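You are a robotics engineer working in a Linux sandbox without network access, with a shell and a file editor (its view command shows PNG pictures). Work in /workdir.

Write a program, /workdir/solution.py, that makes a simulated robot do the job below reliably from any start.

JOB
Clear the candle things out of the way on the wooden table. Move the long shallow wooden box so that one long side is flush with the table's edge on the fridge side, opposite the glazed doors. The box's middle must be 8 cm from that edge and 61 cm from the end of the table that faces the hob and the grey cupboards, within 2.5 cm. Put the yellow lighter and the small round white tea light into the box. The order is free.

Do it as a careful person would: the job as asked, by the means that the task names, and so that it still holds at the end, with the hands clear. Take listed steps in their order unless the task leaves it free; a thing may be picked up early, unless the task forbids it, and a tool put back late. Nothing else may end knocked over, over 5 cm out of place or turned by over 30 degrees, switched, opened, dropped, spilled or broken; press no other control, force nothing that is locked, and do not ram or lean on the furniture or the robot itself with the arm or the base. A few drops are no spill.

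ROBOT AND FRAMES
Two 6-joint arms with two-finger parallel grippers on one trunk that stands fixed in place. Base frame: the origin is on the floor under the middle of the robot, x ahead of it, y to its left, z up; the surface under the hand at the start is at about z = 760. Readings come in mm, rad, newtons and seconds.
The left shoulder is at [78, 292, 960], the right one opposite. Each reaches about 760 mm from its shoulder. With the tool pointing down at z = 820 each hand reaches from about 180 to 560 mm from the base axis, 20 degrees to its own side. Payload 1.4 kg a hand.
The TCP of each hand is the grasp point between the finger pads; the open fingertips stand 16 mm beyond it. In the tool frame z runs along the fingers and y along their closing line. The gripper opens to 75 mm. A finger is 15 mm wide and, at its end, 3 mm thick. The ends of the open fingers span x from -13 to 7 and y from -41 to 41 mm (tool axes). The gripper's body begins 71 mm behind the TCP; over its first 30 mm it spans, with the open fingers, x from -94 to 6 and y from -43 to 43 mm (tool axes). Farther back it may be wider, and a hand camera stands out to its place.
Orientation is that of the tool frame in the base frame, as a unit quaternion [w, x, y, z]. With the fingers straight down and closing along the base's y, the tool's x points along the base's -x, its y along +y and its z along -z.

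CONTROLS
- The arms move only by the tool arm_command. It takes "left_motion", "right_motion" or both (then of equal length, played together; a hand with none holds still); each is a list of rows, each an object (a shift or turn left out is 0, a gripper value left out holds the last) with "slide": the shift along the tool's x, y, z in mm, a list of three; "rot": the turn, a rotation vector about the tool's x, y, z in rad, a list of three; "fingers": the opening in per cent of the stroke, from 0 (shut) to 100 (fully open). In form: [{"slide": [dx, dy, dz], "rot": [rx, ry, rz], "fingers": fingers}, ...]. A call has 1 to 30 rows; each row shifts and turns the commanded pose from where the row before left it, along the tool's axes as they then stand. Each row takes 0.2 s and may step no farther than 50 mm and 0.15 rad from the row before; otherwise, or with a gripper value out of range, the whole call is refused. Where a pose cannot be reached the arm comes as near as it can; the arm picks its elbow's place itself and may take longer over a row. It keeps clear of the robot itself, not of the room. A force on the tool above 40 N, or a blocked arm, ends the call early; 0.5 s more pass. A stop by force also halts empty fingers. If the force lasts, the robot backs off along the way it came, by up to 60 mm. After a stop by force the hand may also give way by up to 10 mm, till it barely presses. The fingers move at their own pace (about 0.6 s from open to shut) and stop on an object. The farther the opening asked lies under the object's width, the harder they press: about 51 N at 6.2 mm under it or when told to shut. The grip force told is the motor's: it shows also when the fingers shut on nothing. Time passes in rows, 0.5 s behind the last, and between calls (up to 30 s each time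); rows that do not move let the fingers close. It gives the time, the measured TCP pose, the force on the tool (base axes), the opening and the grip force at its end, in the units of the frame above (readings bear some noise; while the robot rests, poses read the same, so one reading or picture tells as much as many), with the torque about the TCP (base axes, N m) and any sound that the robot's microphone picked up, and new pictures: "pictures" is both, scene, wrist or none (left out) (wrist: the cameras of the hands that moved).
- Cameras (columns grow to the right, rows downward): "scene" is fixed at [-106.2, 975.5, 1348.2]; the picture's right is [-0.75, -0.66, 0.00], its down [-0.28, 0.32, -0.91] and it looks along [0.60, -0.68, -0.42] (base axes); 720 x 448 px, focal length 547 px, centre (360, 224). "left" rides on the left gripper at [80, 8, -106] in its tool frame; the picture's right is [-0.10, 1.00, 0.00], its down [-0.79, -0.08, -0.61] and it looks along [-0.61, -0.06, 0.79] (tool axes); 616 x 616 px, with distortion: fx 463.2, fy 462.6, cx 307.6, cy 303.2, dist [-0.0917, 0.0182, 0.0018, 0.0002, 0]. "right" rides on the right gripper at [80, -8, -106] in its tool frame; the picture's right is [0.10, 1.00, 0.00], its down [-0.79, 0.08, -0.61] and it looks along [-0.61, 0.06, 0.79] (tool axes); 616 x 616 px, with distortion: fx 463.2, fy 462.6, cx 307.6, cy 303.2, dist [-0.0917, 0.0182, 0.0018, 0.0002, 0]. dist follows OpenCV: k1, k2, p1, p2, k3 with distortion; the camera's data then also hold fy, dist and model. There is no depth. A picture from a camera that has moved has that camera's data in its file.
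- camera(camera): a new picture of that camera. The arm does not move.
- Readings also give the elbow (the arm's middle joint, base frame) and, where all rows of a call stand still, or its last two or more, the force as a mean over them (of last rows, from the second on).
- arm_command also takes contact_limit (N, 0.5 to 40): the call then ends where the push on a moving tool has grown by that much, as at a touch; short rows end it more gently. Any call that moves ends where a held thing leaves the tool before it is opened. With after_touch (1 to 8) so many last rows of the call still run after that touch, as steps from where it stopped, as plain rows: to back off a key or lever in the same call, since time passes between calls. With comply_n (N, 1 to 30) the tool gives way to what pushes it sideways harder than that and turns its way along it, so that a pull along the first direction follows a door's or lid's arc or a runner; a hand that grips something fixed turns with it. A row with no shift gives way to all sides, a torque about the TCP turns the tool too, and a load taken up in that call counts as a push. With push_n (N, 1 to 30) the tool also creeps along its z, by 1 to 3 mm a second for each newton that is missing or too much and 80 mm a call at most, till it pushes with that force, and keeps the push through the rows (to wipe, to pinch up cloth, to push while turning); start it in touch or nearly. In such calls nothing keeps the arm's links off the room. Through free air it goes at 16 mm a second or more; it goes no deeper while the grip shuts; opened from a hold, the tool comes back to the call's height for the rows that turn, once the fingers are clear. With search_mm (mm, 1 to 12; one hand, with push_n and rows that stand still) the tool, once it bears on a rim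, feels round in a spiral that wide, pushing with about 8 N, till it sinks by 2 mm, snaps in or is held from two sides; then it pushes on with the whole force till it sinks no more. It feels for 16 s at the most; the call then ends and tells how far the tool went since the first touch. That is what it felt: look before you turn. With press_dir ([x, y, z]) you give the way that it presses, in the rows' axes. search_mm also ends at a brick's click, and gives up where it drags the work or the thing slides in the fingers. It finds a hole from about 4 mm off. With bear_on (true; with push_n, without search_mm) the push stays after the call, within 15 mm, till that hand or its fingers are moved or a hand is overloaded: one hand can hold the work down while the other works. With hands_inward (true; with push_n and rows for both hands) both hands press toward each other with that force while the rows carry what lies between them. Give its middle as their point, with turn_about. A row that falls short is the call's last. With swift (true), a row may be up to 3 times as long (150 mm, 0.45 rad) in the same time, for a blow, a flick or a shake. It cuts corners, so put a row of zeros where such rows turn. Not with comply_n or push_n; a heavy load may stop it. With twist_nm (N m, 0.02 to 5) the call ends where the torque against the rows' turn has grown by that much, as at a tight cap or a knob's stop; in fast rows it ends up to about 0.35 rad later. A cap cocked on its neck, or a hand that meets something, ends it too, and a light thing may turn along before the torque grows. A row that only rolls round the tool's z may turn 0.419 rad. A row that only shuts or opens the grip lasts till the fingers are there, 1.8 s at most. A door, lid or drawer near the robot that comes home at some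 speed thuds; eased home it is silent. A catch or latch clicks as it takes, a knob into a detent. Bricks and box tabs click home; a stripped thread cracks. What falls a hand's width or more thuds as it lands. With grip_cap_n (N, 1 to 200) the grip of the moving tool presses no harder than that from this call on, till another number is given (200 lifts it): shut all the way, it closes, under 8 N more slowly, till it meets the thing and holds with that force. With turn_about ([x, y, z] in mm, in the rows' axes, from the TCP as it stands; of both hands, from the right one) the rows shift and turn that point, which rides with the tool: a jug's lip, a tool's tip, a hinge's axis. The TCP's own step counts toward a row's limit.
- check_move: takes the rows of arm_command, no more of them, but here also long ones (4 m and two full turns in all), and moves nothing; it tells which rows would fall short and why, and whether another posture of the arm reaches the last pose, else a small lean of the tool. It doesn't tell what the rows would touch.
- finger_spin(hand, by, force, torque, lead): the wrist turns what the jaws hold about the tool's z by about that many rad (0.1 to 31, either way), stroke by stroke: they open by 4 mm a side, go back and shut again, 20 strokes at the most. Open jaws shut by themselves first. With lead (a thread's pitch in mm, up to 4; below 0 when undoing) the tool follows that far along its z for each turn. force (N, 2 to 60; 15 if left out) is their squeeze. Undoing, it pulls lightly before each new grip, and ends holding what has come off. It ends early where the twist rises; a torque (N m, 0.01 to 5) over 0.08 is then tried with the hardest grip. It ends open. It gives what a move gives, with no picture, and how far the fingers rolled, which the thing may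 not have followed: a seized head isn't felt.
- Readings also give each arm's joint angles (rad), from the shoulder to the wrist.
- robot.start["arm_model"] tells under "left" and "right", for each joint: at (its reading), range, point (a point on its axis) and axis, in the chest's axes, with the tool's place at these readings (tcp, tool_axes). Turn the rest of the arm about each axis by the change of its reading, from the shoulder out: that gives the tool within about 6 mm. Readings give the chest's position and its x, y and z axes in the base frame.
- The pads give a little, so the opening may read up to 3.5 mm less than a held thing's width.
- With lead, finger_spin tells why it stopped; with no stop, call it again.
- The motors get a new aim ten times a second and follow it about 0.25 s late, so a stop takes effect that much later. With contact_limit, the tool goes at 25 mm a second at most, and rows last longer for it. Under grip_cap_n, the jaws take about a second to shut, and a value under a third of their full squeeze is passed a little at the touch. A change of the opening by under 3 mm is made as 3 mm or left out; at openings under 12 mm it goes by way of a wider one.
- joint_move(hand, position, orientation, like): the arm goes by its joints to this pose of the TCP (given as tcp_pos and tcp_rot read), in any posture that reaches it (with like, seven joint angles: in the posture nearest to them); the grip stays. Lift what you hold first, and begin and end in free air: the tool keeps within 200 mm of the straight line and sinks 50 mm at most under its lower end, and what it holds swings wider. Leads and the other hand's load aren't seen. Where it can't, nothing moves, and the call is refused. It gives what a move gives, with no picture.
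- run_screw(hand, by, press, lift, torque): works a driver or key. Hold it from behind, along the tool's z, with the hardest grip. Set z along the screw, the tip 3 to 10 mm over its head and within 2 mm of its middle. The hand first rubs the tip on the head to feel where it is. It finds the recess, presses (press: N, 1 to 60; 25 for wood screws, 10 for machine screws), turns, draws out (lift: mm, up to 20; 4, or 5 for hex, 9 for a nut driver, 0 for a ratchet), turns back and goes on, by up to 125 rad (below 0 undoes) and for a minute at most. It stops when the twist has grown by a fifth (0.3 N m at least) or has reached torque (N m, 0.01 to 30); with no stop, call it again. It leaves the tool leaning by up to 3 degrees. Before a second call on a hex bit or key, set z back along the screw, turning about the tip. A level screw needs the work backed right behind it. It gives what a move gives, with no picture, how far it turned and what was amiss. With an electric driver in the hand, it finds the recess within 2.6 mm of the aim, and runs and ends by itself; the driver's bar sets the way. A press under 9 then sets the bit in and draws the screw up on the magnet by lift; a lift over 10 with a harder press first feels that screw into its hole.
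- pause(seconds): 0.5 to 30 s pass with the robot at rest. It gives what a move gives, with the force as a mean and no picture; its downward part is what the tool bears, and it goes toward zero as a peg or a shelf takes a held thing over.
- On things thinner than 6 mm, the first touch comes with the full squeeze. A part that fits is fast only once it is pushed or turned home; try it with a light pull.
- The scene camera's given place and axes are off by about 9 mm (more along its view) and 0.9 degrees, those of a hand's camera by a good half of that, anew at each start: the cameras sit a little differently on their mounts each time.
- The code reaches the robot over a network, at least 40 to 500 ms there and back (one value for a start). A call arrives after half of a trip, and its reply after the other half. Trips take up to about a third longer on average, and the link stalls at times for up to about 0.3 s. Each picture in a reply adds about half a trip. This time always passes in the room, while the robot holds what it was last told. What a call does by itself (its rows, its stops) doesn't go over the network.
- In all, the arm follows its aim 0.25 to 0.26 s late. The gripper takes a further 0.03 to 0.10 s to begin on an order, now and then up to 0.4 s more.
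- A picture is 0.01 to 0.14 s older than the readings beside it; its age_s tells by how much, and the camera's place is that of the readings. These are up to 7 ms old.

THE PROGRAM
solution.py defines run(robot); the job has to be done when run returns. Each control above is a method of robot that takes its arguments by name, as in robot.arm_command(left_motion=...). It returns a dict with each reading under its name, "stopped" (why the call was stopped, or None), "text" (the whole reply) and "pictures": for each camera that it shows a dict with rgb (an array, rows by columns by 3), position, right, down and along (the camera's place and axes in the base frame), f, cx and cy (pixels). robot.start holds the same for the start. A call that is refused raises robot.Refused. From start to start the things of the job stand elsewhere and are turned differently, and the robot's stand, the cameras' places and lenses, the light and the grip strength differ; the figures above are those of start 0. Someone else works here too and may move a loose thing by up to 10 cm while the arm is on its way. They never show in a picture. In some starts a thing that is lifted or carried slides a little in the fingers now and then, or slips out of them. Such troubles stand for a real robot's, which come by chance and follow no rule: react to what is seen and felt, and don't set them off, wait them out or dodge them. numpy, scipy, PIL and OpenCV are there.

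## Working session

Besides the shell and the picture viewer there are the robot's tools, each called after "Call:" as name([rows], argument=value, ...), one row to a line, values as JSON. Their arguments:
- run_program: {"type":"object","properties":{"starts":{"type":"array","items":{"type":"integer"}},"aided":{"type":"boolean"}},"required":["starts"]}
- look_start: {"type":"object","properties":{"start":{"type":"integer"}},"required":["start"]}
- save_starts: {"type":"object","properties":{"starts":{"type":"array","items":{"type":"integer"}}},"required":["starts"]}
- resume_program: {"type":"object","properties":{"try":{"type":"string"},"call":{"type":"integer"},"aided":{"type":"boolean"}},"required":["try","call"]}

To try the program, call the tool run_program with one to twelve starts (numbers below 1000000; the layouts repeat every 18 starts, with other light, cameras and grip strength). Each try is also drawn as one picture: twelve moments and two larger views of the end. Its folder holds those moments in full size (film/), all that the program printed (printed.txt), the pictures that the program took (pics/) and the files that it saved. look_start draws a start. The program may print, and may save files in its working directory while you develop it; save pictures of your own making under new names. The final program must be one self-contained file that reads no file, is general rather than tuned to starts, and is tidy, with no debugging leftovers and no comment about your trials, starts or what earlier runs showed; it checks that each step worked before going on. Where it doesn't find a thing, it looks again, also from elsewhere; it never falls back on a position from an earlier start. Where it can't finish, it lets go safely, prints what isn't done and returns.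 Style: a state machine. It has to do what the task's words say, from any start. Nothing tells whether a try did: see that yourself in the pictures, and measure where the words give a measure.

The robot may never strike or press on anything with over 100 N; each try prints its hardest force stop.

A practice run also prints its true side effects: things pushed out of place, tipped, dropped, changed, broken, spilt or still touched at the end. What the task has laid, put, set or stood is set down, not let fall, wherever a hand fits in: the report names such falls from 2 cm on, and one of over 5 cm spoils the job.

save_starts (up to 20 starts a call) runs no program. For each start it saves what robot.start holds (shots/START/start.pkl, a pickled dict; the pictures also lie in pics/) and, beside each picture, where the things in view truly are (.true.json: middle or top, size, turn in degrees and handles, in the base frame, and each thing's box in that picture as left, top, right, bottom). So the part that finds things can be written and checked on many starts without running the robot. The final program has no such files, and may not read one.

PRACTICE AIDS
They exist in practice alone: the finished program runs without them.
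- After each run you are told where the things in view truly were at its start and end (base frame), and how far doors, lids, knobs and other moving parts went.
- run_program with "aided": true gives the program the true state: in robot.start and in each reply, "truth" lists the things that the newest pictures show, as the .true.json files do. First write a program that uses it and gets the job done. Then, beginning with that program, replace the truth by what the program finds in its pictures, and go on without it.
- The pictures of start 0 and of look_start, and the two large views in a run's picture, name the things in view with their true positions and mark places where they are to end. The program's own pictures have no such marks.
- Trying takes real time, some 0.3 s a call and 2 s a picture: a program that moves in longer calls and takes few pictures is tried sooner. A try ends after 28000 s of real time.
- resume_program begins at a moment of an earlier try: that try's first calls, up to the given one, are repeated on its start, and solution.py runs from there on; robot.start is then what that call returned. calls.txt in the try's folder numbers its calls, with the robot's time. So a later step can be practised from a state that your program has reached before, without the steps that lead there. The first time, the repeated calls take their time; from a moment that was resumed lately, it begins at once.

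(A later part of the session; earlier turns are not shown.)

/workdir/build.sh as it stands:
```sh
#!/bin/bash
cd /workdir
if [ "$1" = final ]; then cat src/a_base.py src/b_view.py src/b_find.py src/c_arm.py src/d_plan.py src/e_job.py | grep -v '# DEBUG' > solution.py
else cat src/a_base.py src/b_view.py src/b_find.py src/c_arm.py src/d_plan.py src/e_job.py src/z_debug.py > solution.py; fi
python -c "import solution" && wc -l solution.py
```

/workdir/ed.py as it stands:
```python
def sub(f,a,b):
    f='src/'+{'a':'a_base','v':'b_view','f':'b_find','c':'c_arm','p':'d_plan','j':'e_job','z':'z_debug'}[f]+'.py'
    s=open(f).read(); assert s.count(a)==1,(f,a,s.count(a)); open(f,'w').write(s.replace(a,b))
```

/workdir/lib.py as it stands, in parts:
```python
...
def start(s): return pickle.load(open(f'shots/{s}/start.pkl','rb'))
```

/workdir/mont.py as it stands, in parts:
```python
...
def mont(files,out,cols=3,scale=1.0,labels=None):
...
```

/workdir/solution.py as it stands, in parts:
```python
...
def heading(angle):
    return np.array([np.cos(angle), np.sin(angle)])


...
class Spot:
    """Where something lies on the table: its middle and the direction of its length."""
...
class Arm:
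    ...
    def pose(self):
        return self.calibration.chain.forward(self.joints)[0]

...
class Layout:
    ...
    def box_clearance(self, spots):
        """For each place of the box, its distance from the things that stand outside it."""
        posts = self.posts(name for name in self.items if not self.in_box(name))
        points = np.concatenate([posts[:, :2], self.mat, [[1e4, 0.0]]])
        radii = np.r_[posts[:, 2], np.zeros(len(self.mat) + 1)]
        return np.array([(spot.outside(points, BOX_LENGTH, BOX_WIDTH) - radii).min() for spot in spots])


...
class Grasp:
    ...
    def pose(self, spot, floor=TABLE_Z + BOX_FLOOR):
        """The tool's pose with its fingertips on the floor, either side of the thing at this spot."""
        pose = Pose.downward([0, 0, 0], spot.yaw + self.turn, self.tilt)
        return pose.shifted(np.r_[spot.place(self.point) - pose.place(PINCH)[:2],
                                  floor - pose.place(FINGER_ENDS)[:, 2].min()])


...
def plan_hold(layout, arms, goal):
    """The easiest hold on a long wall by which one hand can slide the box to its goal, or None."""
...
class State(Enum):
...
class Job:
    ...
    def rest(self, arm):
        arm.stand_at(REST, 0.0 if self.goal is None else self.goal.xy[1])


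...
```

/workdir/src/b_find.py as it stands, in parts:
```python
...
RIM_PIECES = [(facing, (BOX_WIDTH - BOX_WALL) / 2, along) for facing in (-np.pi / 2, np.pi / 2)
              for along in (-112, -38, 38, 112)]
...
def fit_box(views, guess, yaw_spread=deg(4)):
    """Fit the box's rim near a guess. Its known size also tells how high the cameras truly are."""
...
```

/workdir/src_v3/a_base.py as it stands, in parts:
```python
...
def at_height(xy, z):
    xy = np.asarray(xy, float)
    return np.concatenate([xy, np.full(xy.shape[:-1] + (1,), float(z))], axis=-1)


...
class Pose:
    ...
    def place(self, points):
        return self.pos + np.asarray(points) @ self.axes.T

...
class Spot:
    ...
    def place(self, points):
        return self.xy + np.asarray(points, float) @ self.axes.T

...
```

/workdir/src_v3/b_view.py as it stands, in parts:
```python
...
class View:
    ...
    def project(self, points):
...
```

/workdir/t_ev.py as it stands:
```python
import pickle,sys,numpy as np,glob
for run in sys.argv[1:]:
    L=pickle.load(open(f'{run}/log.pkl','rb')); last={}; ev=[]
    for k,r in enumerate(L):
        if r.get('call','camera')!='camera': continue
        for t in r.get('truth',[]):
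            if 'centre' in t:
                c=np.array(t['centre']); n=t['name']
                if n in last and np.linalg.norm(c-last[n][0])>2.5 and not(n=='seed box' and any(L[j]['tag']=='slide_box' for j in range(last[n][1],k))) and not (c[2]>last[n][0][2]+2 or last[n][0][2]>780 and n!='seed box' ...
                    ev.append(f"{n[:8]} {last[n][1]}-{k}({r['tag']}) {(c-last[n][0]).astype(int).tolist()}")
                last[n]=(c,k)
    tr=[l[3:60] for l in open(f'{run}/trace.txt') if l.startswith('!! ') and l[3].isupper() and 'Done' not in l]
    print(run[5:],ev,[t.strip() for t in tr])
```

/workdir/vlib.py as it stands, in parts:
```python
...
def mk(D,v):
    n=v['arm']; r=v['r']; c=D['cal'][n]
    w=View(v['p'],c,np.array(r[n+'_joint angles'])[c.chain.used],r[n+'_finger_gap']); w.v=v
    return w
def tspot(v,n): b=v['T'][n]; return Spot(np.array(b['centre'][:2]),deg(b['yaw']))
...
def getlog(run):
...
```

Call:
run_program(starts=[104,122,140,158,176,51,62,64,66,68,123,141], aided=true)

```text
start 104: the program ran to its end; ended at 223 s after 182 calls; force stops 0; side effects: none; picture: runs/026_start104/film.png
truly, at the start (base frame, mm): seed box middle [391.0, 260.0, 775.0], turned 0.0 degrees; drop-leaf table top [650.0, 380.0, 760.0], turned 0.0 degrees; lighter middle [564.0, -85.0, 769.0], turned 42.0 degrees; tea light middle [615.0, 154.0, 767.0], turned -177.0 degrees; glass table mat middle [600.0, -73.0, 762.0], turned 0.0 degrees; carved coconut bowl middle [662.0, -2.0, 823.0], turned 0.0 degrees; jade plant middle [690.0, -125.0, 854.0], turned 0.0 degrees
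truly, at the end (base frame, mm): seed box middle [330.0, 96.0, 775.0], turned 90.0 degrees; drop-leaf table top [650.0, 380.0, 760.0], turned 0.0 degrees; lighter middle [331.0, 24.0, 772.0], turned 50.0 degrees; tea light middle [340.0, 150.0, 774.0], turned 169.0 degrees; glass table mat middle [600.0, -73.0, 762.0], turned 0.0 degrees
truly, parts that move: table leaf turns from 0 (shut) to 90 (open) degrees: -0 at the start, -0 to -0 on the way, -0 at the end
Done: the box is in its place with both things in it
{'box': 2, 'tea light': 1, 'aims': 1, 'lighter': 1} goal [339.3  96.5] box [342.8  92.6]

start 122: the program ran to its end; ended at 172 s after 142 calls; force stops 0; side effects: none; picture: runs/026_start122/film.png
truly, at the start (base frame, mm): seed box middle [391.0, 260.0, 775.0], turned 0.0 degrees; drop-leaf table top [650.0, 380.0, 760.0], turned 0.0 degrees; lighter middle [564.0, -85.0, 769.0], turned 42.0 degrees; tea light middle [615.0, 154.0, 767.0], turned -177.0 degrees; glass table mat middle [600.0, -73.0, 762.0], turned 0.0 degrees; carved coconut bowl middle [662.0, -2.0, 823.0], turned 0.0 degrees; jade plant middle [690.0, -125.0, 854.0], turned 0.0 degrees
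truly, at the end (base frame, mm): seed box middle [333.0, 96.0, 775.0], turned 91.0 degrees; drop-leaf table top [650.0, 380.0, 760.0], turned 0.0 degrees; lighter middle [330.0, 29.0, 772.0], turned 50.0 degrees; tea light middle [338.0, 149.0, 774.0], turned 169.0 degrees; glass table mat middle [600.0, -73.0, 762.0], turned 0.0 degrees
truly, parts that move: table leaf turns from 0 (shut) to 90 (open) degrees: -0 at the start, -0 to -0 on the way, -0 at the end
Done: the box is in its place with both things in it
{'box': 1, 'tea light': 1, 'aims': 1, 'lighter': 1} goal [333.9  98.9] box [338.   94.1]

start 140: the program ran to its end; ended at 228 s after 153 calls; force stops 0; side effects: none; picture: runs/026_start140/film.png
truly, at the start (base frame, mm): seed box middle [391.0, 260.0, 775.0], turned 0.0 degrees; drop-leaf table top [650.0, 380.0, 760.0], turned 0.0 degrees; lighter middle [564.0, -85.0, 769.0], turned 42.0 degrees; tea light middle [615.0, 154.0, 767.0], turned -177.0 degrees; glass table mat middle [600.0, -73.0, 762.0], turned 0.0 degrees; carved coconut bowl middle [662.0, -2.0, 823.0], turned 0.0 degrees; jade plant middle [690.0, -125.0, 854.0], turned 0.0 degrees
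truly, at the end (base frame, mm): seed box middle [334.0, 98.0, 775.0], turned 91.0 degrees; drop-leaf table top [650.0, 380.0, 760.0], turned 0.0 degrees; lighter middle [328.0, 25.0, 772.0], turned 51.0 degrees; tea light middle [332.0, 155.0, 774.0], turned 169.0 degrees
Done: the box is in its place with both things in it
{'box': 1, 'tea light': 1, 'aims': 1, 'lighter': 1} goal [334.5  98.8] box [339.8  96.4]

start 158: the program ran to its end; ended at 203 s after 151 calls; force stops 0; side effects: none; picture: runs/026_start158/film.png
truly, at the start (base frame, mm): seed box middle [391.0, 260.0, 775.0], turned 0.0 degrees; drop-leaf table top [650.0, 380.0, 760.0], turned 0.0 degrees; lighter middle [564.0, -85.0, 769.0], turned 42.0 degrees; tea light middle [615.0, 154.0, 767.0], turned -177.0 degrees; glass table mat middle [600.0, -73.0, 762.0], turned 0.0 degrees; carved coconut bowl middle [662.0, -2.0, 823.0], turned 0.0 degrees; jade plant middle [690.0, -125.0, 854.0], turned 0.0 degrees
truly, at the end (base frame, mm): seed box middle [334.0, 111.0, 775.0], turned 91.0 degrees; drop-leaf table top [650.0, 380.0, 760.0], turned 0.0 degrees; lighter middle [325.0, 27.0, 772.0], turned 72.0 degrees; tea light middle [328.0, 165.0, 774.0], turned 171.0 degrees; glass table mat middle [600.0, -73.0, 762.0], turned 0.0 degrees
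truly, parts that move: table leaf turns from 0 (shut) to 90 (open) degrees: -0 at the start, -0 to -0 on the way, -0 at the end
Done: the box is in its place with both things in it
{'box': 1, 'tea light': 1, 'aims': 1, 'lighter': 1} goal [331.  109.1] box [332.6 107.5]

start 176: the program ran to its end; ended at 270 s after 184 calls; force stops 0; side effects: none; picture: runs/026_start176/film.png
truly, at the start (base frame, mm): seed box middle [391.0, 260.0, 775.0], turned 0.0 degrees; drop-leaf table top [650.0, 380.0, 760.0], turned 0.0 degrees; lighter middle [564.0, -85.0, 769.0], turned 42.0 degrees; tea light middle [615.0, 154.0, 767.0], turned -177.0 degrees; glass table mat middle [600.0, -73.0, 762.0], turned 0.0 degrees; carved coconut bowl middle [662.0, -2.0, 823.0], turned 0.0 degrees; jade plant middle [690.0, -125.0, 854.0], turned 0.0 degrees
truly, at the end (base frame, mm): seed box middle [331.0, 116.0, 775.0], turned 90.0 degrees; drop-leaf table top [650.0, 380.0, 760.0], turned 0.0 degrees; lighter middle [317.0, 38.0, 772.0], turned 53.0 degrees; tea light middle [329.0, 167.0, 774.0], turned 151.0 degrees; glass table mat middle [600.0, -73.0, 762.0], turned 0.0 degrees
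truly, parts that move: table leaf turns from 0 (shut) to 90 (open) degrees: -0 at the start, -0 to -0 on the way, -0 at the end
PICK: the lighter is no longer where it was
Done: the box is in its place with both things in it
{'box': 1, 'tea light': 1, 'aims': 1, 'lighter': 2, 'troubles': 1} goal [331.1 111.3] box [329.3 111.3]

start 51: the program ran to its end; ended at 191 s after 167 calls; force stops 0; side effects: none; picture: runs/026_start51/film.png
truly, at the start (base frame, mm): seed box middle [523.0, 121.0, 775.0], turned 0.0 degrees; drop-leaf table top [650.0, 280.0, 760.0], turned 0.0 degrees; lighter middle [564.0, -185.0, 769.0], turned 42.0 degrees; tea light middle [490.0, -22.0, 767.0], turned -29.0 degrees; glass table mat middle [600.0, -173.0, 762.0], turned 0.0 degrees; carved coconut bowl middle [662.0, -102.0, 823.0], turned 0.0 degrees
truly, at the end (base frame, mm): seed box middle [334.0, 10.0, 775.0], turned -90.0 degrees; drop-leaf table top [650.0, 280.0, 760.0], turned 0.0 degrees; lighter middle [329.0, 43.0, 772.0], turned 93.0 degrees; tea light middle [324.0, -54.0, 774.0], turned -20.0 degrees; glass table mat middle [600.0, -173.0, 762.0], turned 0.0 degrees
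truly, parts that move: table leaf turns from 0 (shut) to 90 (open) degrees: -0 at the start, -0 to -0 on the way, -0 at the end
Done: the box is in its place with both things in it
{'box': 1, 'tea light': 1, 'aims': 1, 'lighter': 1} goal [330.4   8. ] box [330.5   4.5]

start 62: the program ran to its end; ended at 226 s after 175 calls; force stops 0; side effects: none; picture: runs/026_start62/film.png
truly, at the start (base frame, mm): seed box middle [443.0, 184.0, 775.0], turned 0.0 degrees; drop-leaf table top [650.0, 330.0, 760.0], turned 0.0 degrees; lighter middle [564.0, -135.0, 769.0], turned 42.0 degrees; tea light middle [505.0, 27.0, 767.0], turned -15.0 degrees; glass table mat middle [600.0, -123.0, 762.0], turned 0.0 degrees; carved coconut bowl middle [662.0, -52.0, 823.0], turned 0.0 degrees
truly, at the end (base frame, mm): seed box middle [329.0, 50.0, 775.0], turned -90.0 degrees; drop-leaf table top [650.0, 330.0, 760.0], turned 0.0 degrees; lighter middle [327.0, -19.0, 772.0], turned 68.0 degrees; tea light middle [326.0, 103.0, 774.0], turned -36.0 degrees; glass table mat middle [600.0, -123.0, 762.0], turned 0.0 degrees
truly, parts that move: table leaf turns from 0 (shut) to 90 (open) degrees: -0 at the start, -0 to -0 on the way, -0 at the end
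PICK: the tea light is no longer where it was
Done: the box is in its place with both things in it
{'box': 1, 'tea light': 2, 'troubles': 1, 'aims': 1, 'lighter': 1} goal [329.7  53.8] box [325.2  47.9]

start 64: the program ran to its end; ended at 206 s after 180 calls; force stops 0; side effects: none; picture: runs/026_start64/film.png
truly, at the start (base frame, mm): seed box middle [507.0, 326.0, 775.0], turned 0.0 degrees; drop-leaf table top [650.0, 380.0, 760.0], turned 0.0 degrees; lighter middle [564.0, -85.0, 769.0], turned 42.0 degrees; tea light middle [534.0, 86.0, 767.0], turned 143.0 degrees; glass table mat middle [600.0, -73.0, 762.0], turned 0.0 degrees; carved coconut bowl middle [662.0, -2.0, 823.0], turned 0.0 degrees; jade plant middle [690.0, -125.0, 854.0], turned 0.0 degrees
truly, at the end (base frame, mm): seed box middle [332.0, 104.0, 775.0], turned -90.0 degrees; drop-leaf table top [650.0, 380.0, 760.0], turned 0.0 degrees; lighter middle [331.0, 23.0, 772.0], turned 71.0 degrees; tea light middle [334.0, 158.0, 774.0], turned 139.0 degrees; glass table mat middle [600.0, -73.0, 762.0], turned 0.0 degrees
truly, parts that move: table leaf turns from 0 (shut) to 90 (open) degrees: -0 at the start, -0 to -0 on the way, -0 at the end
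Done: the box is in its place with both things in it
{'box': 2, 'tea light': 1, 'aims': 1, 'lighter': 1} goal [334.8  98.2] box [335.9 100.5]

start 66: the program ran to its end; ended at 188 s after 152 calls; force stops 0; side effects: none; picture: runs/026_start66/film.png
truly, at the start (base frame, mm): seed box middle [404.0, 297.0, 775.0], turned 0.0 degrees; drop-leaf table top [650.0, 380.0, 760.0], turned 0.0 degrees; lighter middle [564.0, -85.0, 769.0], turned 42.0 degrees; tea light middle [545.0, 84.0, 767.0], turned -116.0 degrees; glass table mat middle [600.0, -73.0, 762.0], turned 0.0 degrees; carved coconut bowl middle [662.0, -2.0, 823.0], turned 0.0 degrees; jade plant middle [690.0, -125.0, 854.0], turned 0.0 degrees
truly, at the end (base frame, mm): seed box middle [331.0, 98.0, 775.0], turned -90.0 degrees; drop-leaf table top [650.0, 380.0, 760.0], turned 0.0 degrees; lighter middle [319.0, 25.0, 772.0], turned 51.0 degrees; tea light middle [331.0, 153.0, 774.0], turned -121.0 degrees; glass table mat middle [600.0, -73.0, 762.0], turned 0.0 degrees
truly, parts that move: table leaf turns from 0 (shut) to 90 (open) degrees: -0 at the start, -0 to -0 on the way, -0 at the end
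Done: the box is in its place with both things in it
{'box': 1, 'tea light': 1, 'aims': 1, 'lighter': 1} goal [333.5  96.7] box [333.3  96.2]

start 68: the program ran to its end; ended at 219 s after 153 calls; force stops 0; side effects: none; picture: runs/026_start68/film.png
truly, at the start (base frame, mm): seed box middle [391.0, 260.0, 775.0], turned 0.0 degrees; drop-leaf table top [650.0, 380.0, 760.0], turned 0.0 degrees; lighter middle [564.0, -85.0, 769.0], turned 42.0 degrees; tea light middle [615.0, 154.0, 767.0], turned -177.0 degrees; glass table mat middle [600.0, -73.0, 762.0], turned 0.0 degrees; carved coconut bowl middle [662.0, -2.0, 823.0], turned 0.0 degrees; jade plant middle [690.0, -125.0, 854.0], turned 0.0 degrees
truly, at the end (base frame, mm): seed box middle [333.0, 102.0, 775.0], turned 91.0 degrees; drop-leaf table top [650.0, 380.0, 760.0], turned 0.0 degrees; lighter middle [328.0, 19.0, 772.0], turned 71.0 degrees; tea light middle [335.0, 155.0, 774.0], turned 169.0 degrees; glass table mat middle [600.0, -73.0, 762.0], turned 0.0 degrees
truly, parts that move: table leaf turns from 0 (shut) to 90 (open) degrees: -0 at the start, -0 to -0 on the way, -0 at the end
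Done: the box is in its place with both things in it
{'box': 1, 'tea light': 1, 'aims': 1, 'lighter': 1} goal [333.6 103.3] box [335.4  99.4]

start 123: the program ran to its end; ended at 231 s after 171 calls; force stops 0; side effects: none; picture: runs/026_start123/film.png
truly, at the start (base frame, mm): seed box middle [523.0, 121.0, 775.0], turned 0.0 degrees; lighter middle [564.0, -185.0, 769.0], turned 42.0 degrees; tea light middle [490.0, -22.0, 767.0], turned -29.0 degrees; glass table mat middle [600.0, -173.0, 762.0], turned 0.0 degrees; carved coconut bowl middle [662.0, -102.0, 823.0], turned 0.0 degrees; jade plant middle [690.0, -225.0, 854.0], turned 0.0 degrees
truly, at the end (base frame, mm): seed box middle [336.0, 14.0, 775.0], turned -90.0 degrees; drop-leaf table top [650.0, 280.0, 760.0], turned 0.0 degrees; lighter middle [335.0, 42.0, 772.0], turned 92.0 degrees; tea light middle [330.0, -49.0, 774.0], turned -20.0 degrees; glass table mat middle [600.0, -173.0, 762.0], turned 0.0 degrees
truly, parts that move: table leaf turns from 0 (shut) to 90 (open) degrees: -0 at the start, -0 to -0 on the way, -0 at the end
GRASP_BOX: the box is no longer where it was
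Done: the box is in its place with both things in it
{'box': 2, 'troubles': 1, 'tea light': 1, 'aims': 1, 'lighter': 1} goal [332.3   3.1] box [337.2   9.4]

start 141: the program ran to its end; ended at 216 s after 181 calls; force stops 0; side effects: none; picture: runs/026_start141/film.png
truly, at the start (base frame, mm): seed box middle [523.0, 121.0, 775.0], turned 0.0 degrees; drop-leaf table top [650.0, 280.0, 760.0], turned 0.0 degrees; lighter middle [564.0, -185.0, 769.0], turned 42.0 degrees; tea light middle [490.0, -22.0, 767.0], turned -29.0 degrees; glass table mat middle [600.0, -173.0, 762.0], turned 0.0 degrees; carved coconut bowl middle [662.0, -102.0, 823.0], turned 0.0 degrees; jade plant middle [690.0, -225.0, 854.0], turned 0.0 degrees
truly, at the end (base frame, mm): seed box middle [337.0, 4.0, 775.0], turned -89.0 degrees; drop-leaf table top [650.0, 280.0, 760.0], turned 0.0 degrees; lighter middle [320.0, 40.0, 772.0], turned 52.0 degrees; tea light middle [334.0, -55.0, 774.0], turned -21.0 degrees
truly, parts that move: table leaf turns from 0 (shut) to 90 (open) degrees: -0 at the start, -0 to -0 on the way, -0 at the end
GRASP_BOX: the box is no longer where it was
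Done: the box is in its place with both things in it
{'box': 2, 'troubles': 1, 'tea light': 1, 'aims': 1, 'lighter': 1} goal [333.7   2. ] box [338.4  -0.5]
```

```bash
cd /workdir && python3 - <<'E'
from ed import sub
sub('z','''DROP = False
''','''DROP = False
SHIFT = False
''')
sub('z','''    import builtins
''','''    if SHIFT:
        rng = np.random.default_rng(int(robot.start['pictures']['left']['rgb'].sum() % 100000)); real = job.decide
        def once():
            job.decide = real; lay = job.layout
            for _ in range(40):
                d = heading(rng.uniform(-2.0, 2.6)) * rng.uniform(70, 110); to = Spot(lay.box.xy + d, lay.box.yaw + rng.uniform(-0.15, 0.15))
                if to.xy[0] < 415 or lay.box_clearance([to])[0] < 15: continue
                for arm in job.arms: job.rest(arm)
                job.grasp = plan_hold(lay, job.arms, to)
                if job.grasp is not None:
                    job.aim = job.grasp.pose(lay.box); print('INJECTED shift to', to.xy); return State.GRASP_BOX
            return real()
        job.decide = once
    import builtins
''')
E
./build.sh && sed -i 's/^SHIFT = False/SHIFT = True/' solution.py
```

```text
1391 solution.py
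```

Call:
run_program(starts=[180,181,182,183,184,185,186,187,188,190,192,194], aided=true)

```text
start 180: the program ran to its end; ended at 202 s after 177 calls; force stops 0; side effects: none; picture: runs/027_start180/film.png
truly, at the start (base frame, mm): seed box middle [401.0, 207.0, 775.0], turned 0.0 degrees; drop-leaf table top [650.0, 330.0, 760.0], turned 0.0 degrees; lighter middle [564.0, -135.0, 769.0], turned 42.0 degrees; tea light middle [575.0, 22.0, 767.0], turned -84.0 degrees; glass table mat middle [600.0, -123.0, 762.0], turned 0.0 degrees; carved coconut bowl middle [662.0, -52.0, 823.0], turned 0.0 degrees
truly, at the end (base frame, mm): seed box middle [336.0, 56.0, 775.0], turned -90.0 degrees; drop-leaf table top [650.0, 330.0, 760.0], turned 0.0 degrees; lighter middle [335.0, -15.0, 772.0], turned 46.0 degrees; tea light middle [349.0, 105.0, 774.0], turned -91.0 degrees; glass table mat middle [600.0, -123.0, 762.0], turned 0.0 degrees
truly, parts that move: table leaf turns from 0 (shut) to 90 (open) degrees: -0 at the start, -0 to -0 on the way, -0 at the end
INJECTED shift to [493.9 186. ]
GRASP_BOX: the box is no longer where it was
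Done: the box is in its place with both things in it
{'troubles': 1, 'box': 1, 'tea light': 1, 'aims': 1, 'lighter': 1} goal [338.5  47. ] box [345.6  51.3]

start 181: the program ran to its end; ended at 221 s after 192 calls; force stops 0; side effects: none; picture: runs/027_start181/film.png
truly, at the start (base frame, mm): seed box middle [438.0, 183.0, 775.0], turned 0.0 degrees; drop-leaf table top [650.0, 330.0, 760.0], turned 0.0 degrees; lighter middle [564.0, -135.0, 769.0], turned 42.0 degrees; tea light middle [566.0, 49.0, 767.0], turned 177.0 degrees; glass table mat middle [600.0, -123.0, 762.0], turned 0.0 degrees; carved coconut bowl middle [662.0, -52.0, 823.0], turned 0.0 degrees; jade plant middle [690.0, -175.0, 854.0], turned 0.0 degrees
truly, at the end (base frame, mm): seed box middle [331.0, 49.0, 775.0], turned -89.0 degrees; drop-leaf table top [650.0, 330.0, 760.0], turned 0.0 degrees; lighter middle [318.0, -19.0, 772.0], turned 48.0 degrees; tea light middle [323.0, 108.0, 774.0], turned 168.0 degrees; glass table mat middle [600.0, -123.0, 762.0], turned 0.0 degrees
truly, parts that move: table leaf turns from 0 (shut) to 90 (open) degrees: -0 at the start, -0 to -0 on the way, -0 at the end
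INJECTED shift to [528.8 229.9]
Done: the box is in its place with both things in it
{'box': 1, 'tea light': 1, 'aims': 1, 'lighter': 1} goal [327.4  55.8] box [324.1  49.3]

start 182: the program ran to its end; ended at 222 s after 188 calls; force stops 0; side effects: none; picture: runs/027_start182/film.png
truly, at the start (base frame, mm): seed box middle [377.0, 168.0, 775.0], turned 0.0 degrees; drop-leaf table top [650.0, 330.0, 760.0], turned 0.0 degrees; lighter middle [564.0, -135.0, 769.0], turned 42.0 degrees; tea light middle [585.0, 59.0, 767.0], turned -115.0 degrees; glass table mat middle [600.0, -123.0, 762.0], turned 0.0 degrees; carved coconut bowl middle [662.0, -52.0, 823.0], turned 0.0 degrees
truly, at the end (base frame, mm): seed box middle [333.0, 59.0, 775.0], turned -91.0 degrees; drop-leaf table top [650.0, 330.0, 760.0], turned 0.0 degrees; lighter middle [318.0, -16.0, 772.0], turned 47.0 degrees; tea light middle [332.0, 115.0, 774.0], turned -126.0 degrees
truly, parts that move: table leaf turns from 0 (shut) to 90 (open) degrees: -0 at the start, -0 to -0 on the way, -0 at the end
INJECTED shift to [465.  228.7]
Done: the box is in its place with both things in it
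{'box': 1, 'tea light': 1, 'aims': 1, 'lighter': 1} goal [333.1  49.8] box [335.   55.1]

start 183: the program ran to its end; ended at 263 s after 194 calls; force stops 0; side effects: none; picture: runs/027_start183/film.png
truly, at the start (base frame, mm): seed box middle [433.0, 127.0, 775.0], turned 0.0 degrees; drop-leaf table top [650.0, 280.0, 760.0], turned 0.0 degrees; lighter middle [564.0, -185.0, 769.0], turned 42.0 degrees; tea light middle [502.0, -17.0, 767.0], turned -174.0 degrees; glass table mat middle [600.0, -173.0, 762.0], turned 0.0 degrees; carved coconut bowl middle [662.0, -102.0, 823.0], turned 0.0 degrees; jade plant middle [690.0, -225.0, 854.0], turned 0.0 degrees
truly, at the end (base frame, mm): seed box middle [329.0, 1.0, 775.0], turned -91.0 degrees; drop-leaf table top [650.0, 280.0, 760.0], turned 0.0 degrees; lighter middle [333.0, 45.0, 772.0], turned 32.0 degrees; tea light middle [343.0, -62.0, 774.0], turned -166.0 degrees
truly, parts that move: table leaf turns from 0 (shut) to 90 (open) degrees: -0 at the start, -0 to -0 on the way, -0 at the end
INJECTED shift to [468.7 190.9]
GRASP_BOX: the box is no longer where it was
Done: the box is in its place with both things in it
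{'troubles': 1, 'box': 2, 'tea light': 1, 'aims': 1, 'lighter': 1} goal [340.7  -6.7] box [342.5  -6.2]

start 184: the program ran to its end; ended at 253 s after 218 calls; force stops 0; side effects: none; picture: runs/027_start184/film.png
truly, at the start (base frame, mm): seed box middle [518.0, 260.0, 775.0], turned 0.0 degrees; drop-leaf table top [650.0, 330.0, 760.0], turned 0.0 degrees; lighter middle [564.0, -135.0, 769.0], turned 42.0 degrees; tea light middle [608.0, 100.0, 767.0], turned -126.0 degrees; glass table mat middle [600.0, -123.0, 762.0], turned 0.0 degrees; carved coconut bowl middle [662.0, -52.0, 823.0], turned 0.0 degrees
truly, at the end (base frame, mm): seed box middle [332.0, 55.0, 775.0], turned -91.0 degrees; drop-leaf table top [650.0, 330.0, 760.0], turned 0.0 degrees; lighter middle [321.0, -22.0, 772.0], turned 48.0 degrees; tea light middle [338.0, 109.0, 774.0], turned -140.0 degrees; glass table mat middle [600.0, -123.0, 762.0], turned 0.0 degrees
truly, parts that move: table leaf turns from 0 (shut) to 90 (open) degrees: -0 at the start, -0 to -0 on the way, -0 at the end
INJECTED shift to [543.1 337.2]
GRASP_BOX: the box is no longer where it was
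Done: the box is in its place with both things in it
{'troubles': 1, 'box': 2, 'tea light': 1, 'aims': 1, 'lighter': 1} goal [335.2  53.2] box [337.2  51.7]

start 185: the program ran to its end; ended at 312 s after 236 calls; force stops 0; side effects: none; picture: runs/027_start185/film.png
truly, at the start (base frame, mm): seed box middle [485.0, 237.0, 775.0], turned 0.0 degrees; drop-leaf table top [650.0, 280.0, 760.0], turned 0.0 degrees; lighter middle [564.0, -185.0, 769.0], turned 42.0 degrees; tea light middle [558.0, 47.0, 767.0], turned 77.0 degrees; glass table mat middle [600.0, -173.0, 762.0], turned 0.0 degrees; carved coconut bowl middle [662.0, -102.0, 823.0], turned 0.0 degrees
truly, at the end (base frame, mm): seed box middle [332.0, 10.0, 775.0], turned -90.0 degrees; drop-leaf table top [650.0, 280.0, 760.0], turned 0.0 degrees; lighter middle [330.0, -61.0, 772.0], turned 42.0 degrees; tea light middle [333.0, 64.0, 774.0], turned 63.0 degrees; glass table mat middle [600.0, -173.0, 762.0], turned 0.0 degrees
truly, parts that move: table leaf turns from 0 (shut) to 90 (open) degrees: -0 at the start, -0 to -0 on the way, -0 at the end
INJECTED shift to [467.6 336.6]
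GRASP_BOX: the box is no longer where it was
Done: the box is in its place with both things in it
{'troubles': 1, 'box': 3, 'tea light': 1, 'aims': 1, 'lighter': 1} goal [335.4   1.5] box [336.7   5.2]

start 186: the program ran to its end; ended at 270 s after 224 calls; force stops 0; side effects: none; picture: runs/027_start186/film.png
truly, at the start (base frame, mm): seed box middle [364.0, 188.0, 775.0], turned 0.0 degrees; drop-leaf table top [650.0, 280.0, 760.0], turned 0.0 degrees; lighter middle [564.0, -185.0, 769.0], turned 42.0 degrees; tea light middle [506.0, -15.0, 767.0], turned -78.0 degrees; glass table mat middle [600.0, -173.0, 762.0], turned 0.0 degrees; carved coconut bowl middle [662.0, -102.0, 823.0], turned 0.0 degrees; jade plant middle [690.0, -225.0, 854.0], turned 0.0 degrees
truly, at the end (base frame, mm): seed box middle [331.0, 14.0, 775.0], turned -90.0 degrees; drop-leaf table top [650.0, 280.0, 760.0], turned 0.0 degrees; lighter middle [353.0, 41.0, 772.0], turned 70.0 degrees; tea light middle [334.0, -54.0, 774.0], turned -68.0 degrees; glass table mat middle [600.0, -173.0, 762.0], turned 0.0 degrees
truly, parts that move: table leaf turns from 0 (shut) to 90 (open) degrees: -0 at the start, -0 to -0 on the way, -0 at the end
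INJECTED shift to [432.6 239.5]
Done: the box is in its place with both things in it
{'box': 2, 'tea light': 1, 'aims': 1, 'lighter': 1} goal [335.7  -1.3] box [336.8   5.9]

start 187: the program ran to its end; ended at 404 s after 301 calls; force stops 0; side effects: none; picture: runs/027_start187/film.png
truly, at the start (base frame, mm): seed box middle [476.0, 323.0, 775.0], turned 0.0 degrees; drop-leaf table top [650.0, 330.0, 760.0], turned 0.0 degrees; lighter middle [564.0, -135.0, 769.0], turned 42.0 degrees; tea light middle [594.0, 97.0, 767.0], turned -117.0 degrees; glass table mat middle [600.0, -123.0, 762.0], turned 0.0 degrees; carved coconut bowl middle [662.0, -52.0, 823.0], turned 0.0 degrees
truly, at the end (base frame, mm): seed box middle [332.0, 52.0, 775.0], turned -91.0 degrees; drop-leaf table top [650.0, 330.0, 760.0], turned 0.0 degrees; lighter middle [326.0, -22.0, 772.0], turned 46.0 degrees; tea light middle [336.0, 106.0, 774.0], turned -133.0 degrees; glass table mat middle [600.0, -123.0, 762.0], turned 0.0 degrees
truly, parts that move: table leaf turns from 0 (shut) to 90 (open) degrees: -0 at the start, -0 to -0 on the way, -0 at the end
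INJECTED shift to [580.1 364.3]
GRASP_BOX: the box has been shifted along its length
GRASP_BOX: the box has been shifted along its length
GRASP_BOX: the box has been shifted along its length
Done: the box is in its place with both things in it
{'box': 4, 'troubles': 3, 'tea light': 1, 'aims': 1, 'lighter': 1} goal [335.8  50.3] box [338.   47.5]

start 188: the program ran to its end; ended at 217 s after 188 calls; force stops 0; side effects: none; picture: runs/027_start188/film.png
truly, at the start (base frame, mm): seed box middle [443.0, 184.0, 775.0], turned 0.0 degrees; drop-leaf table top [650.0, 330.0, 760.0], turned 0.0 degrees; lighter middle [564.0, -135.0, 769.0], turned 42.0 degrees; tea light middle [505.0, 27.0, 767.0], turned -15.0 degrees; glass table mat middle [600.0, -123.0, 762.0], turned 0.0 degrees; carved coconut bowl middle [662.0, -52.0, 823.0], turned 0.0 degrees; jade plant middle [690.0, -175.0, 854.0], turned 0.0 degrees
truly, at the end (base frame, mm): seed box middle [333.0, 54.0, 775.0], turned -90.0 degrees; drop-leaf table top [650.0, 330.0, 760.0], turned 0.0 degrees; lighter middle [325.0, -18.0, 772.0], turned 47.0 degrees; tea light middle [332.0, 109.0, 774.0], turned -19.0 degrees; glass table mat middle [600.0, -123.0, 762.0], turned 0.0 degrees
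truly, parts that move: table leaf turns from 0 (shut) to 90 (open) degrees: -0 at the start, -0 to -0 on the way, -0 at the end
INJECTED shift to [527.7 242. ]
Done: the box is in its place with both things in it
{'box': 1, 'tea light': 1, 'aims': 1, 'lighter': 1} goal [333.3  51.6] box [334.6  51.5]

start 190: the program ran to its end; ended at 241 s after 186 calls; force stops 0; side effects: none; picture: runs/027_start190/film.png
truly, at the start (base frame, mm): seed box middle [507.0, 326.0, 775.0], turned 0.0 degrees; drop-leaf table top [650.0, 380.0, 760.0], turned 0.0 degrees; lighter middle [564.0, -85.0, 769.0], turned 42.0 degrees; tea light middle [534.0, 86.0, 767.0], turned 143.0 degrees; glass table mat middle [600.0, -73.0, 762.0], turned 0.0 degrees; carved coconut bowl middle [662.0, -2.0, 823.0], turned 0.0 degrees
truly, at the end (base frame, mm): seed box middle [333.0, 102.0, 775.0], turned -90.0 degrees; drop-leaf table top [650.0, 380.0, 760.0], turned 0.0 degrees; lighter middle [330.0, 35.0, 772.0], turned 51.0 degrees; tea light middle [335.0, 159.0, 774.0], turned 140.0 degrees; glass table mat middle [600.0, -73.0, 762.0], turned 0.0 degrees
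truly, parts that move: table leaf turns from 0 (shut) to 90 (open) degrees: -0 at the start, -0 to -0 on the way, -0 at the end
INJECTED shift to [462.4 388. ]
Done: the box is in its place with both things in it
{'box': 1, 'tea light': 1, 'aims': 1, 'lighter': 1} goal [336.   96.6] box [340.1 101.1]

start 192: the program ran to its end; ended at 230 s after 200 calls; force stops 0; side effects: none; picture: runs/027_start192/film.png
truly, at the start (base frame, mm): seed box middle [404.0, 297.0, 775.0], turned 0.0 degrees; drop-leaf table top [650.0, 380.0, 760.0], turned 0.0 degrees; lighter middle [564.0, -85.0, 769.0], turned 42.0 degrees; tea light middle [545.0, 84.0, 767.0], turned -116.0 degrees; glass table mat middle [600.0, -73.0, 762.0], turned 0.0 degrees; carved coconut bowl middle [662.0, -2.0, 823.0], turned 0.0 degrees; jade plant middle [690.0, -125.0, 854.0], turned 0.0 degrees
truly, at the end (base frame, mm): seed box middle [333.0, 102.0, 775.0], turned 90.0 degrees; drop-leaf table top [650.0, 380.0, 760.0], turned 0.0 degrees; lighter middle [320.0, 27.0, 772.0], turned 51.0 degrees; tea light middle [331.0, 157.0, 774.0], turned -120.0 degrees; glass table mat middle [600.0, -73.0, 762.0], turned 0.0 degrees
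truly, parts that move: table leaf turns from 0 (shut) to 90 (open) degrees: -0 at the start, -0 to -0 on the way, -0 at the end
INJECTED shift to [482.6 336.5]
Done: the box is in its place with both things in it
{'box': 1, 'tea light': 1, 'aims': 1, 'lighter': 1} goal [333.8  98.9] box [335.2  98.8]

start 194: the program ran to its end; ended at 232 s after 184 calls; force stops 0; side effects: none; picture: runs/027_start194/film.png
truly, at the start (base frame, mm): seed box middle [391.0, 260.0, 775.0], turned 0.0 degrees; drop-leaf table top [650.0, 380.0, 760.0], turned 0.0 degrees; lighter middle [564.0, -85.0, 769.0], turned 42.0 degrees; tea light middle [615.0, 154.0, 767.0], turned -177.0 degrees; glass table mat middle [600.0, -73.0, 762.0], turned 0.0 degrees; carved coconut bowl middle [662.0, -2.0, 823.0], turned 0.0 degrees; jade plant middle [690.0, -125.0, 854.0], turned 0.0 degrees
truly, at the end (base frame, mm): seed box middle [327.0, 103.0, 775.0], turned 90.0 degrees; drop-leaf table top [650.0, 380.0, 760.0], turned 0.0 degrees; lighter middle [328.0, 28.0, 772.0], turned 71.0 degrees; tea light middle [330.0, 156.0, 774.0], turned 170.0 degrees; glass table mat middle [600.0, -73.0, 762.0], turned 0.0 degrees
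INJECTED shift to [415.2 181. ]
GRASP_BOX: the fingers do not hold the box
Done: the box is in its place with both things in it
{'troubles': 1, 'box': 1, 'tea light': 1, 'aims': 1, 'lighter': 1} goal [334.3 100.4] box [331.3 100. ]
```

```bash
cd /workdir && python3 t_ev.py runs/026_* runs/027_* | cut -c1-260; grep -E '^(==|!!)' runs/027_start187/trace.txt | cut -c1-190 | head -32; grep -E '^(==|!!)' runs/027_start194/trace.txt | cut -c1-190 | head -12; grep -h 'watch' runs/02[67]*/trace.txt | grep '^!!' | awk '{print $3,$4}' | sort | uniq -c
```

```text
026_start104 [] []
026_start122 [] []
026_start123 ['seed box 22-26(grasp_box) [-39, 63, 0]'] ['GRASP_BOX: the box is no longer where it was']
026_start140 [] []
026_start141 ['seed box 22-27(grasp_box) [53, -12, 0]'] ['GRASP_BOX: the box is no longer where it was']
026_start158 [] []
026_start176 ['lighter 114-117(pick) [-15, 70, 0]'] ['PICK: the lighter is no longer where it was']
026_start51 [] []
026_start62 ['tea ligh 70-75(pick) [34, 93, 0]'] ['PICK: the tea light is no longer where it was']
026_start64 [] []
026_start66 [] []
026_start68 [] []
027_start180 ['seed box 21-26(grasp_box) [0, -64, 0]'] ['INJECTED shift to [493.9 186. ]', 'GRASP_BOX: the box is no longer where it was']
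027_start181 [] ['INJECTED shift to [528.8 229.9]']
027_start182 [] ['INJECTED shift to [465.  228.7]']
027_start183 ['seed box 22-27(grasp_box) [64, 20, 0]'] ['INJECTED shift to [468.7 190.9]', 'GRASP_BOX: the box is no longer where it was']
027_start184 ['seed box 22-25(grasp_box) [30, 69, 0]'] ['INJECTED shift to [543.1 337.2]', 'GRASP_BOX: the box is no longer where it was']
027_start185 ['seed box 22-27(grasp_box) [57, 82, 0]'] ['INJECTED shift to [467.6 336.6]', 'GRASP_BOX: the box is no longer where it was']
027_start186 [] ['INJECTED shift to [432.6 239.5]']
027_start187 ['seed box 24-38(grasp_box) [-1, -3, 0]', 'seed box 61-64(grasp_box) [-60, 8, 0]', 'seed box 164-176(grasp_box) [-1, -3, 0]'] ['INJECTED shift to [580.1 364.3]', 'GRASP_BOX: the box has been shifted along its length', 'GRASP_BOX: the box has been 
027_start188 [] ['INJECTED shift to [527.7 242. ]']
027_start190 [] ['INJECTED shift to [462.4 388. ]']
027_start192 [] ['INJECTED shift to [482.6 336.5]']
027_start194 ['seed box 25-45(look) [12, -53, 0]'] ['INJECTED shift to [415.2 181. ]', 'GRASP_BOX: the fingers do not hold the box']
!! 2 survey joint_move right [ 240.  -90. 1025.] -> [238.5, -88.8, 1022.8]
!! 9 survey joint_move left [ 230.  500. 1025.] -> [228.2, 498.5, 1022.6]
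== survey->DECIDE call 18 box [483.3 320.7  -0.6] lig [ 574.  -129.4 -136.9] tea [594.   93.5   0. ] goal [335.8  50.3] pots [array([ 677., -174.,   45.]), array([665., -53.,  42.])]
!! INJECTED shift to [580.1 364.3]
!!    watch 1 True [1 1 0 0 0 0 0 1 0 0 1 1] [1 1 0 0 0 0 1 1 0 0 1 1] [-5.9 -3.4]
== grasp_box->SLIDE_BOX call 38 bias [-1.  -0.2  3.6] gap 6.8
== slide_box->LOOK call 52
== look->DECIDE call 58 box [572.9 361.2 168.8] lig [ 575.3 -129.6 -135.7] tea [594.  98.   0.]
== decide->GRASP_BOX call 59 left turn 180 tilt 12 [ 45. -76.] gap 44.0
!!    watch 3 False [0 0 0 0 2 1 2 0 0 0 0 0] [2 1 1 2 2 1 2 1 2 2 1 1] [-69.3 -24.6]
!! GRASP_BOX: the box has been shifted along its length
== recover->LOOK call 86
== look->DECIDE call 92 box [513.  368.  169.1] lig [ 575.  -129.6 -136.8] tea [594.  98.   0.]
== decide->GRASP_BOX call 93 left turn 180 tilt 0 [ 45. -76.] gap 44.0
!!    watch 2 False [0 0 0 0 1 1 1 2 1 1 1 1] [1 1 1 1 1 1 1 2 1 1 1 1] [ -8.5 -32.3]
!! GRASP_BOX: the box has been shifted along its length
== recover->LOOK call 120
== look->DECIDE call 124 box [512.6 367.  169.6] lig [ 573.6 -130.6 -136.1] tea [594.   96.5   0. ]
== decide->GRASP_BOX call 125 left turn 180 tilt 0 [ 90. -76.] gap 44.0
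!!    watch 3 False [0 0 0 0 2 2 1 2 2 2 1 1] [1 1 2 2 2 2 1 2 2 2 1 1] [ -9.8 -31.7]
!! GRASP_BOX: the box has been shifted along its length
== recover->LOOK call 154
== look->DECIDE call 158 box [514.3 365.8 170.3] tea [588.  102.5   0. ] lig [ 578.6 -130.2 -137.3]
== decide->GRASP_BOX call 159 left turn 180 tilt 12 [ 45. -76.] gap 44.0
!!    watch 2 True [0 0 0 0 1 1 1 2 1 1 1 2] [1 1 1 1 1 1 1 2 1 1 1 2] [-3.5 -2. ]
== grasp_box->SLIDE_BOX call 178 bias [-4.8 -1.1  3.3] gap 6.8
== slide_box->LOOK call 200
== look->DECIDE call 204 box [337.9  47.1  88.9] lig [ 574.9 -129.9   45.2] tea [594.  98.   0.]
== decide->PICK call 206 left turn -21 tilt 30 [0. 0.] gap 65.0
!!    down 2.8 -5.8 -0.0
!!    down 2.0 -3.3 1.7
== pick->CARRY call 234 bias [0. 0. 2.] gap 36.4
!! 2 survey joint_move right [ 240.  -90. 1025.] -> [241.4, -86.8, 1024.5]
!! 9 survey joint_move left [ 229.9  499.9 1025. ] -> [231.5, 501.5, 1023.3]
== survey->DECIDE call 18 box [394.4 258.4  -0.3] lig [ 569.8  -81.6 -136.3] tea [613.5 152.    0. ] goal [334.3 100.4] pots [array([ 678., -125.,   49.]), array([662.,  -1.,  42.])]
!! INJECTED shift to [415.2 181. ]
!! GRASP_BOX: the fingers do not hold the box
== recover->LOOK call 43
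== look->DECIDE call 47 box [407.5 204.5  -0.7] lig [ 571.2  -80.8 -138.1] tea [610.5 156.5   0. ]
== decide->GRASP_BOX call 48 left turn 0 tilt 0 [  0. -76.] gap 44.0
!!    watch 1 True [1 1 0 0 0 1 1 1 0 0 1 1] [1 1 0 0 0 1 1 1 0 0 1 1] [-4.2  1.7]
== grasp_box->SLIDE_BOX call 65 bias [-4.6 -1.8  1.8] gap 6.6
== slide_box->LOOK call 88
== look->DECIDE call 92 box [331.2 100.1  90.2] lig [ 571.7  -80.5 -138.4] tea [610.5 156.5   0. ]
     79 1 True
      1 2 False
      2 2 True
      2 3 False
      1 none [0
      4 none [2
```

```bash
cd /workdir && grep -B4 'watch none' runs/02[67]*/trace.txt | grep -E 'camera|none' | cut -c1-140
```

```text
runs/026_start158/trace.txt-39 grasp_box camera right
runs/026_start158/trace.txt-41 grasp_box camera right
runs/026_start158/trace.txt:!!    watch none [2 2 2 2 0 0 2 2 2 0 1 1] [2 2 3 2 2 2 2 2 2 2 1 1]
runs/027_start181/trace.txt-41 grasp_box camera right
runs/027_start181/trace.txt-43 grasp_box camera right
runs/027_start181/trace.txt:!!    watch none [2 3 2 2 0 0 1 0 1 0 2 2] [2 3 2 2 2 1 2 2 1 2 2 2]
runs/027_start186/trace.txt-41 grasp_box camera right
runs/027_start186/trace.txt-43 grasp_box camera right
runs/027_start186/trace.txt:!!    watch none [2 2 0 2 0 0 2 1 2 1 1 1] [2 2 2 2 2 2 2 2 2 2 1 1]
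runs/027_start190/trace.txt-77 grasp_box camera right
runs/027_start190/trace.txt-79 grasp_box camera right
runs/027_start190/trace.txt:!!    watch none [2 2 2 2 1 0 0 0 1 1 2 2] [2 2 2 2 2 2 2 2 2 2 2 2]
runs/027_start192/trace.txt-81 grasp_box camera right
runs/027_start192/trace.txt-83 grasp_box camera right
runs/027_start192/trace.txt:!!    watch none [0 0 0 1 2 2 0 2 2 2 1 0] [2 1 2 2 2 2 2 2 2 2 1 2]
```

```bash
cd /workdir && cat > t_gb3.py <<'E'
from vlib import *
ims=[]
for a in sys.argv[1:]:
  run,ks=a.split(':'); D=getlog(run); ks=list(map(int,ks.split(',')))
  for v in D['V']:
    if v['k'] in ks:
        w=mk(D,v); t=tspot(v,'seed box'); f=fit_box([w],t); im=np.ascontiguousarray(v['p']['rgb'][...,::-1]).copy()
        print(run,v['k'],f.spot.xy-t.xy,f.seen,f.matched)
        im=cv2.resize(im,None,fx=1.5,fy=1.5); c=np.int32(1.5*w.project(at_height(t.xy,790)))
        for i,(facing,dist,along) in enumerate(RIM_PIECES):
            wall=Spot(f.spot.xy,f.spot.yaw+facing); p=1.5*w.project(at_height(wall.place([[dist,along-32],[dist,along+32]]),790))
            if f.seen[i]: cv2.line(im,tuple(np.int32(p[0])),tuple(np.int32(p[1])),(0,200,0) if f.matched[i] else (0,0,255),1)
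        ims.append(cv2.getRectSubPix(im,(460,400),(float(c[0]),float(c[1]))))
mont(ims,'x.png',3)
E
python3 t_gb3.py 026_start158:37,39,41 027_start190:75,77,79 027_start192:79,81,83
```

```text
026_start158 37 [ 4.2 -1.2] [1 1 1 0 1 1 1 1 0 0 1 1] [1 1 1 0 0 0 1 1 0 0 1 1]
026_start158 39 [ 7.5 -4.4] [1 1 1 1 1 1 1 1 1 1 0 0] [1 1 1 1 0 0 1 1 1 0 0 0]
026_start158 41 [ 2.9 -2.9] [0 0 1 1 0 0 0 0 1 1 0 0] [0 0 1 1 0 0 0 0 1 0 0 0]
027_start190 75 [0.7 2.4] [1 1 1 0 1 1 1 1 0 0 1 1] [1 1 1 0 0 0 1 0 0 0 1 1]
027_start190 77 [ 2.1 -1.3] [1 1 1 1 1 1 1 1 1 1 1 1] [1 1 1 1 1 0 0 0 1 1 1 1]
027_start190 79 [ 0.7 -0.8] [0 0 0 1 0 0 0 0 1 1 0 0] [0 0 0 1 0 0 0 0 1 1 0 0]
027_start192 79 [1.3 3.8] [1 1 0 0 0 0 1 1 0 0 1 1] [1 1 0 0 0 0 0 0 0 0 1 1]
027_start192 81 [3.6 1.5] [1 1 1 1 1 1 1 1 0 1 1 1] [1 1 0 1 0 0 0 1 0 0 1 1]
027_start192 83 [ 2.  -1.3] [0 0 1 1 1 0 0 0 1 1 0 0] [0 0 0 1 0 0 0 0 1 0 0 0]
```

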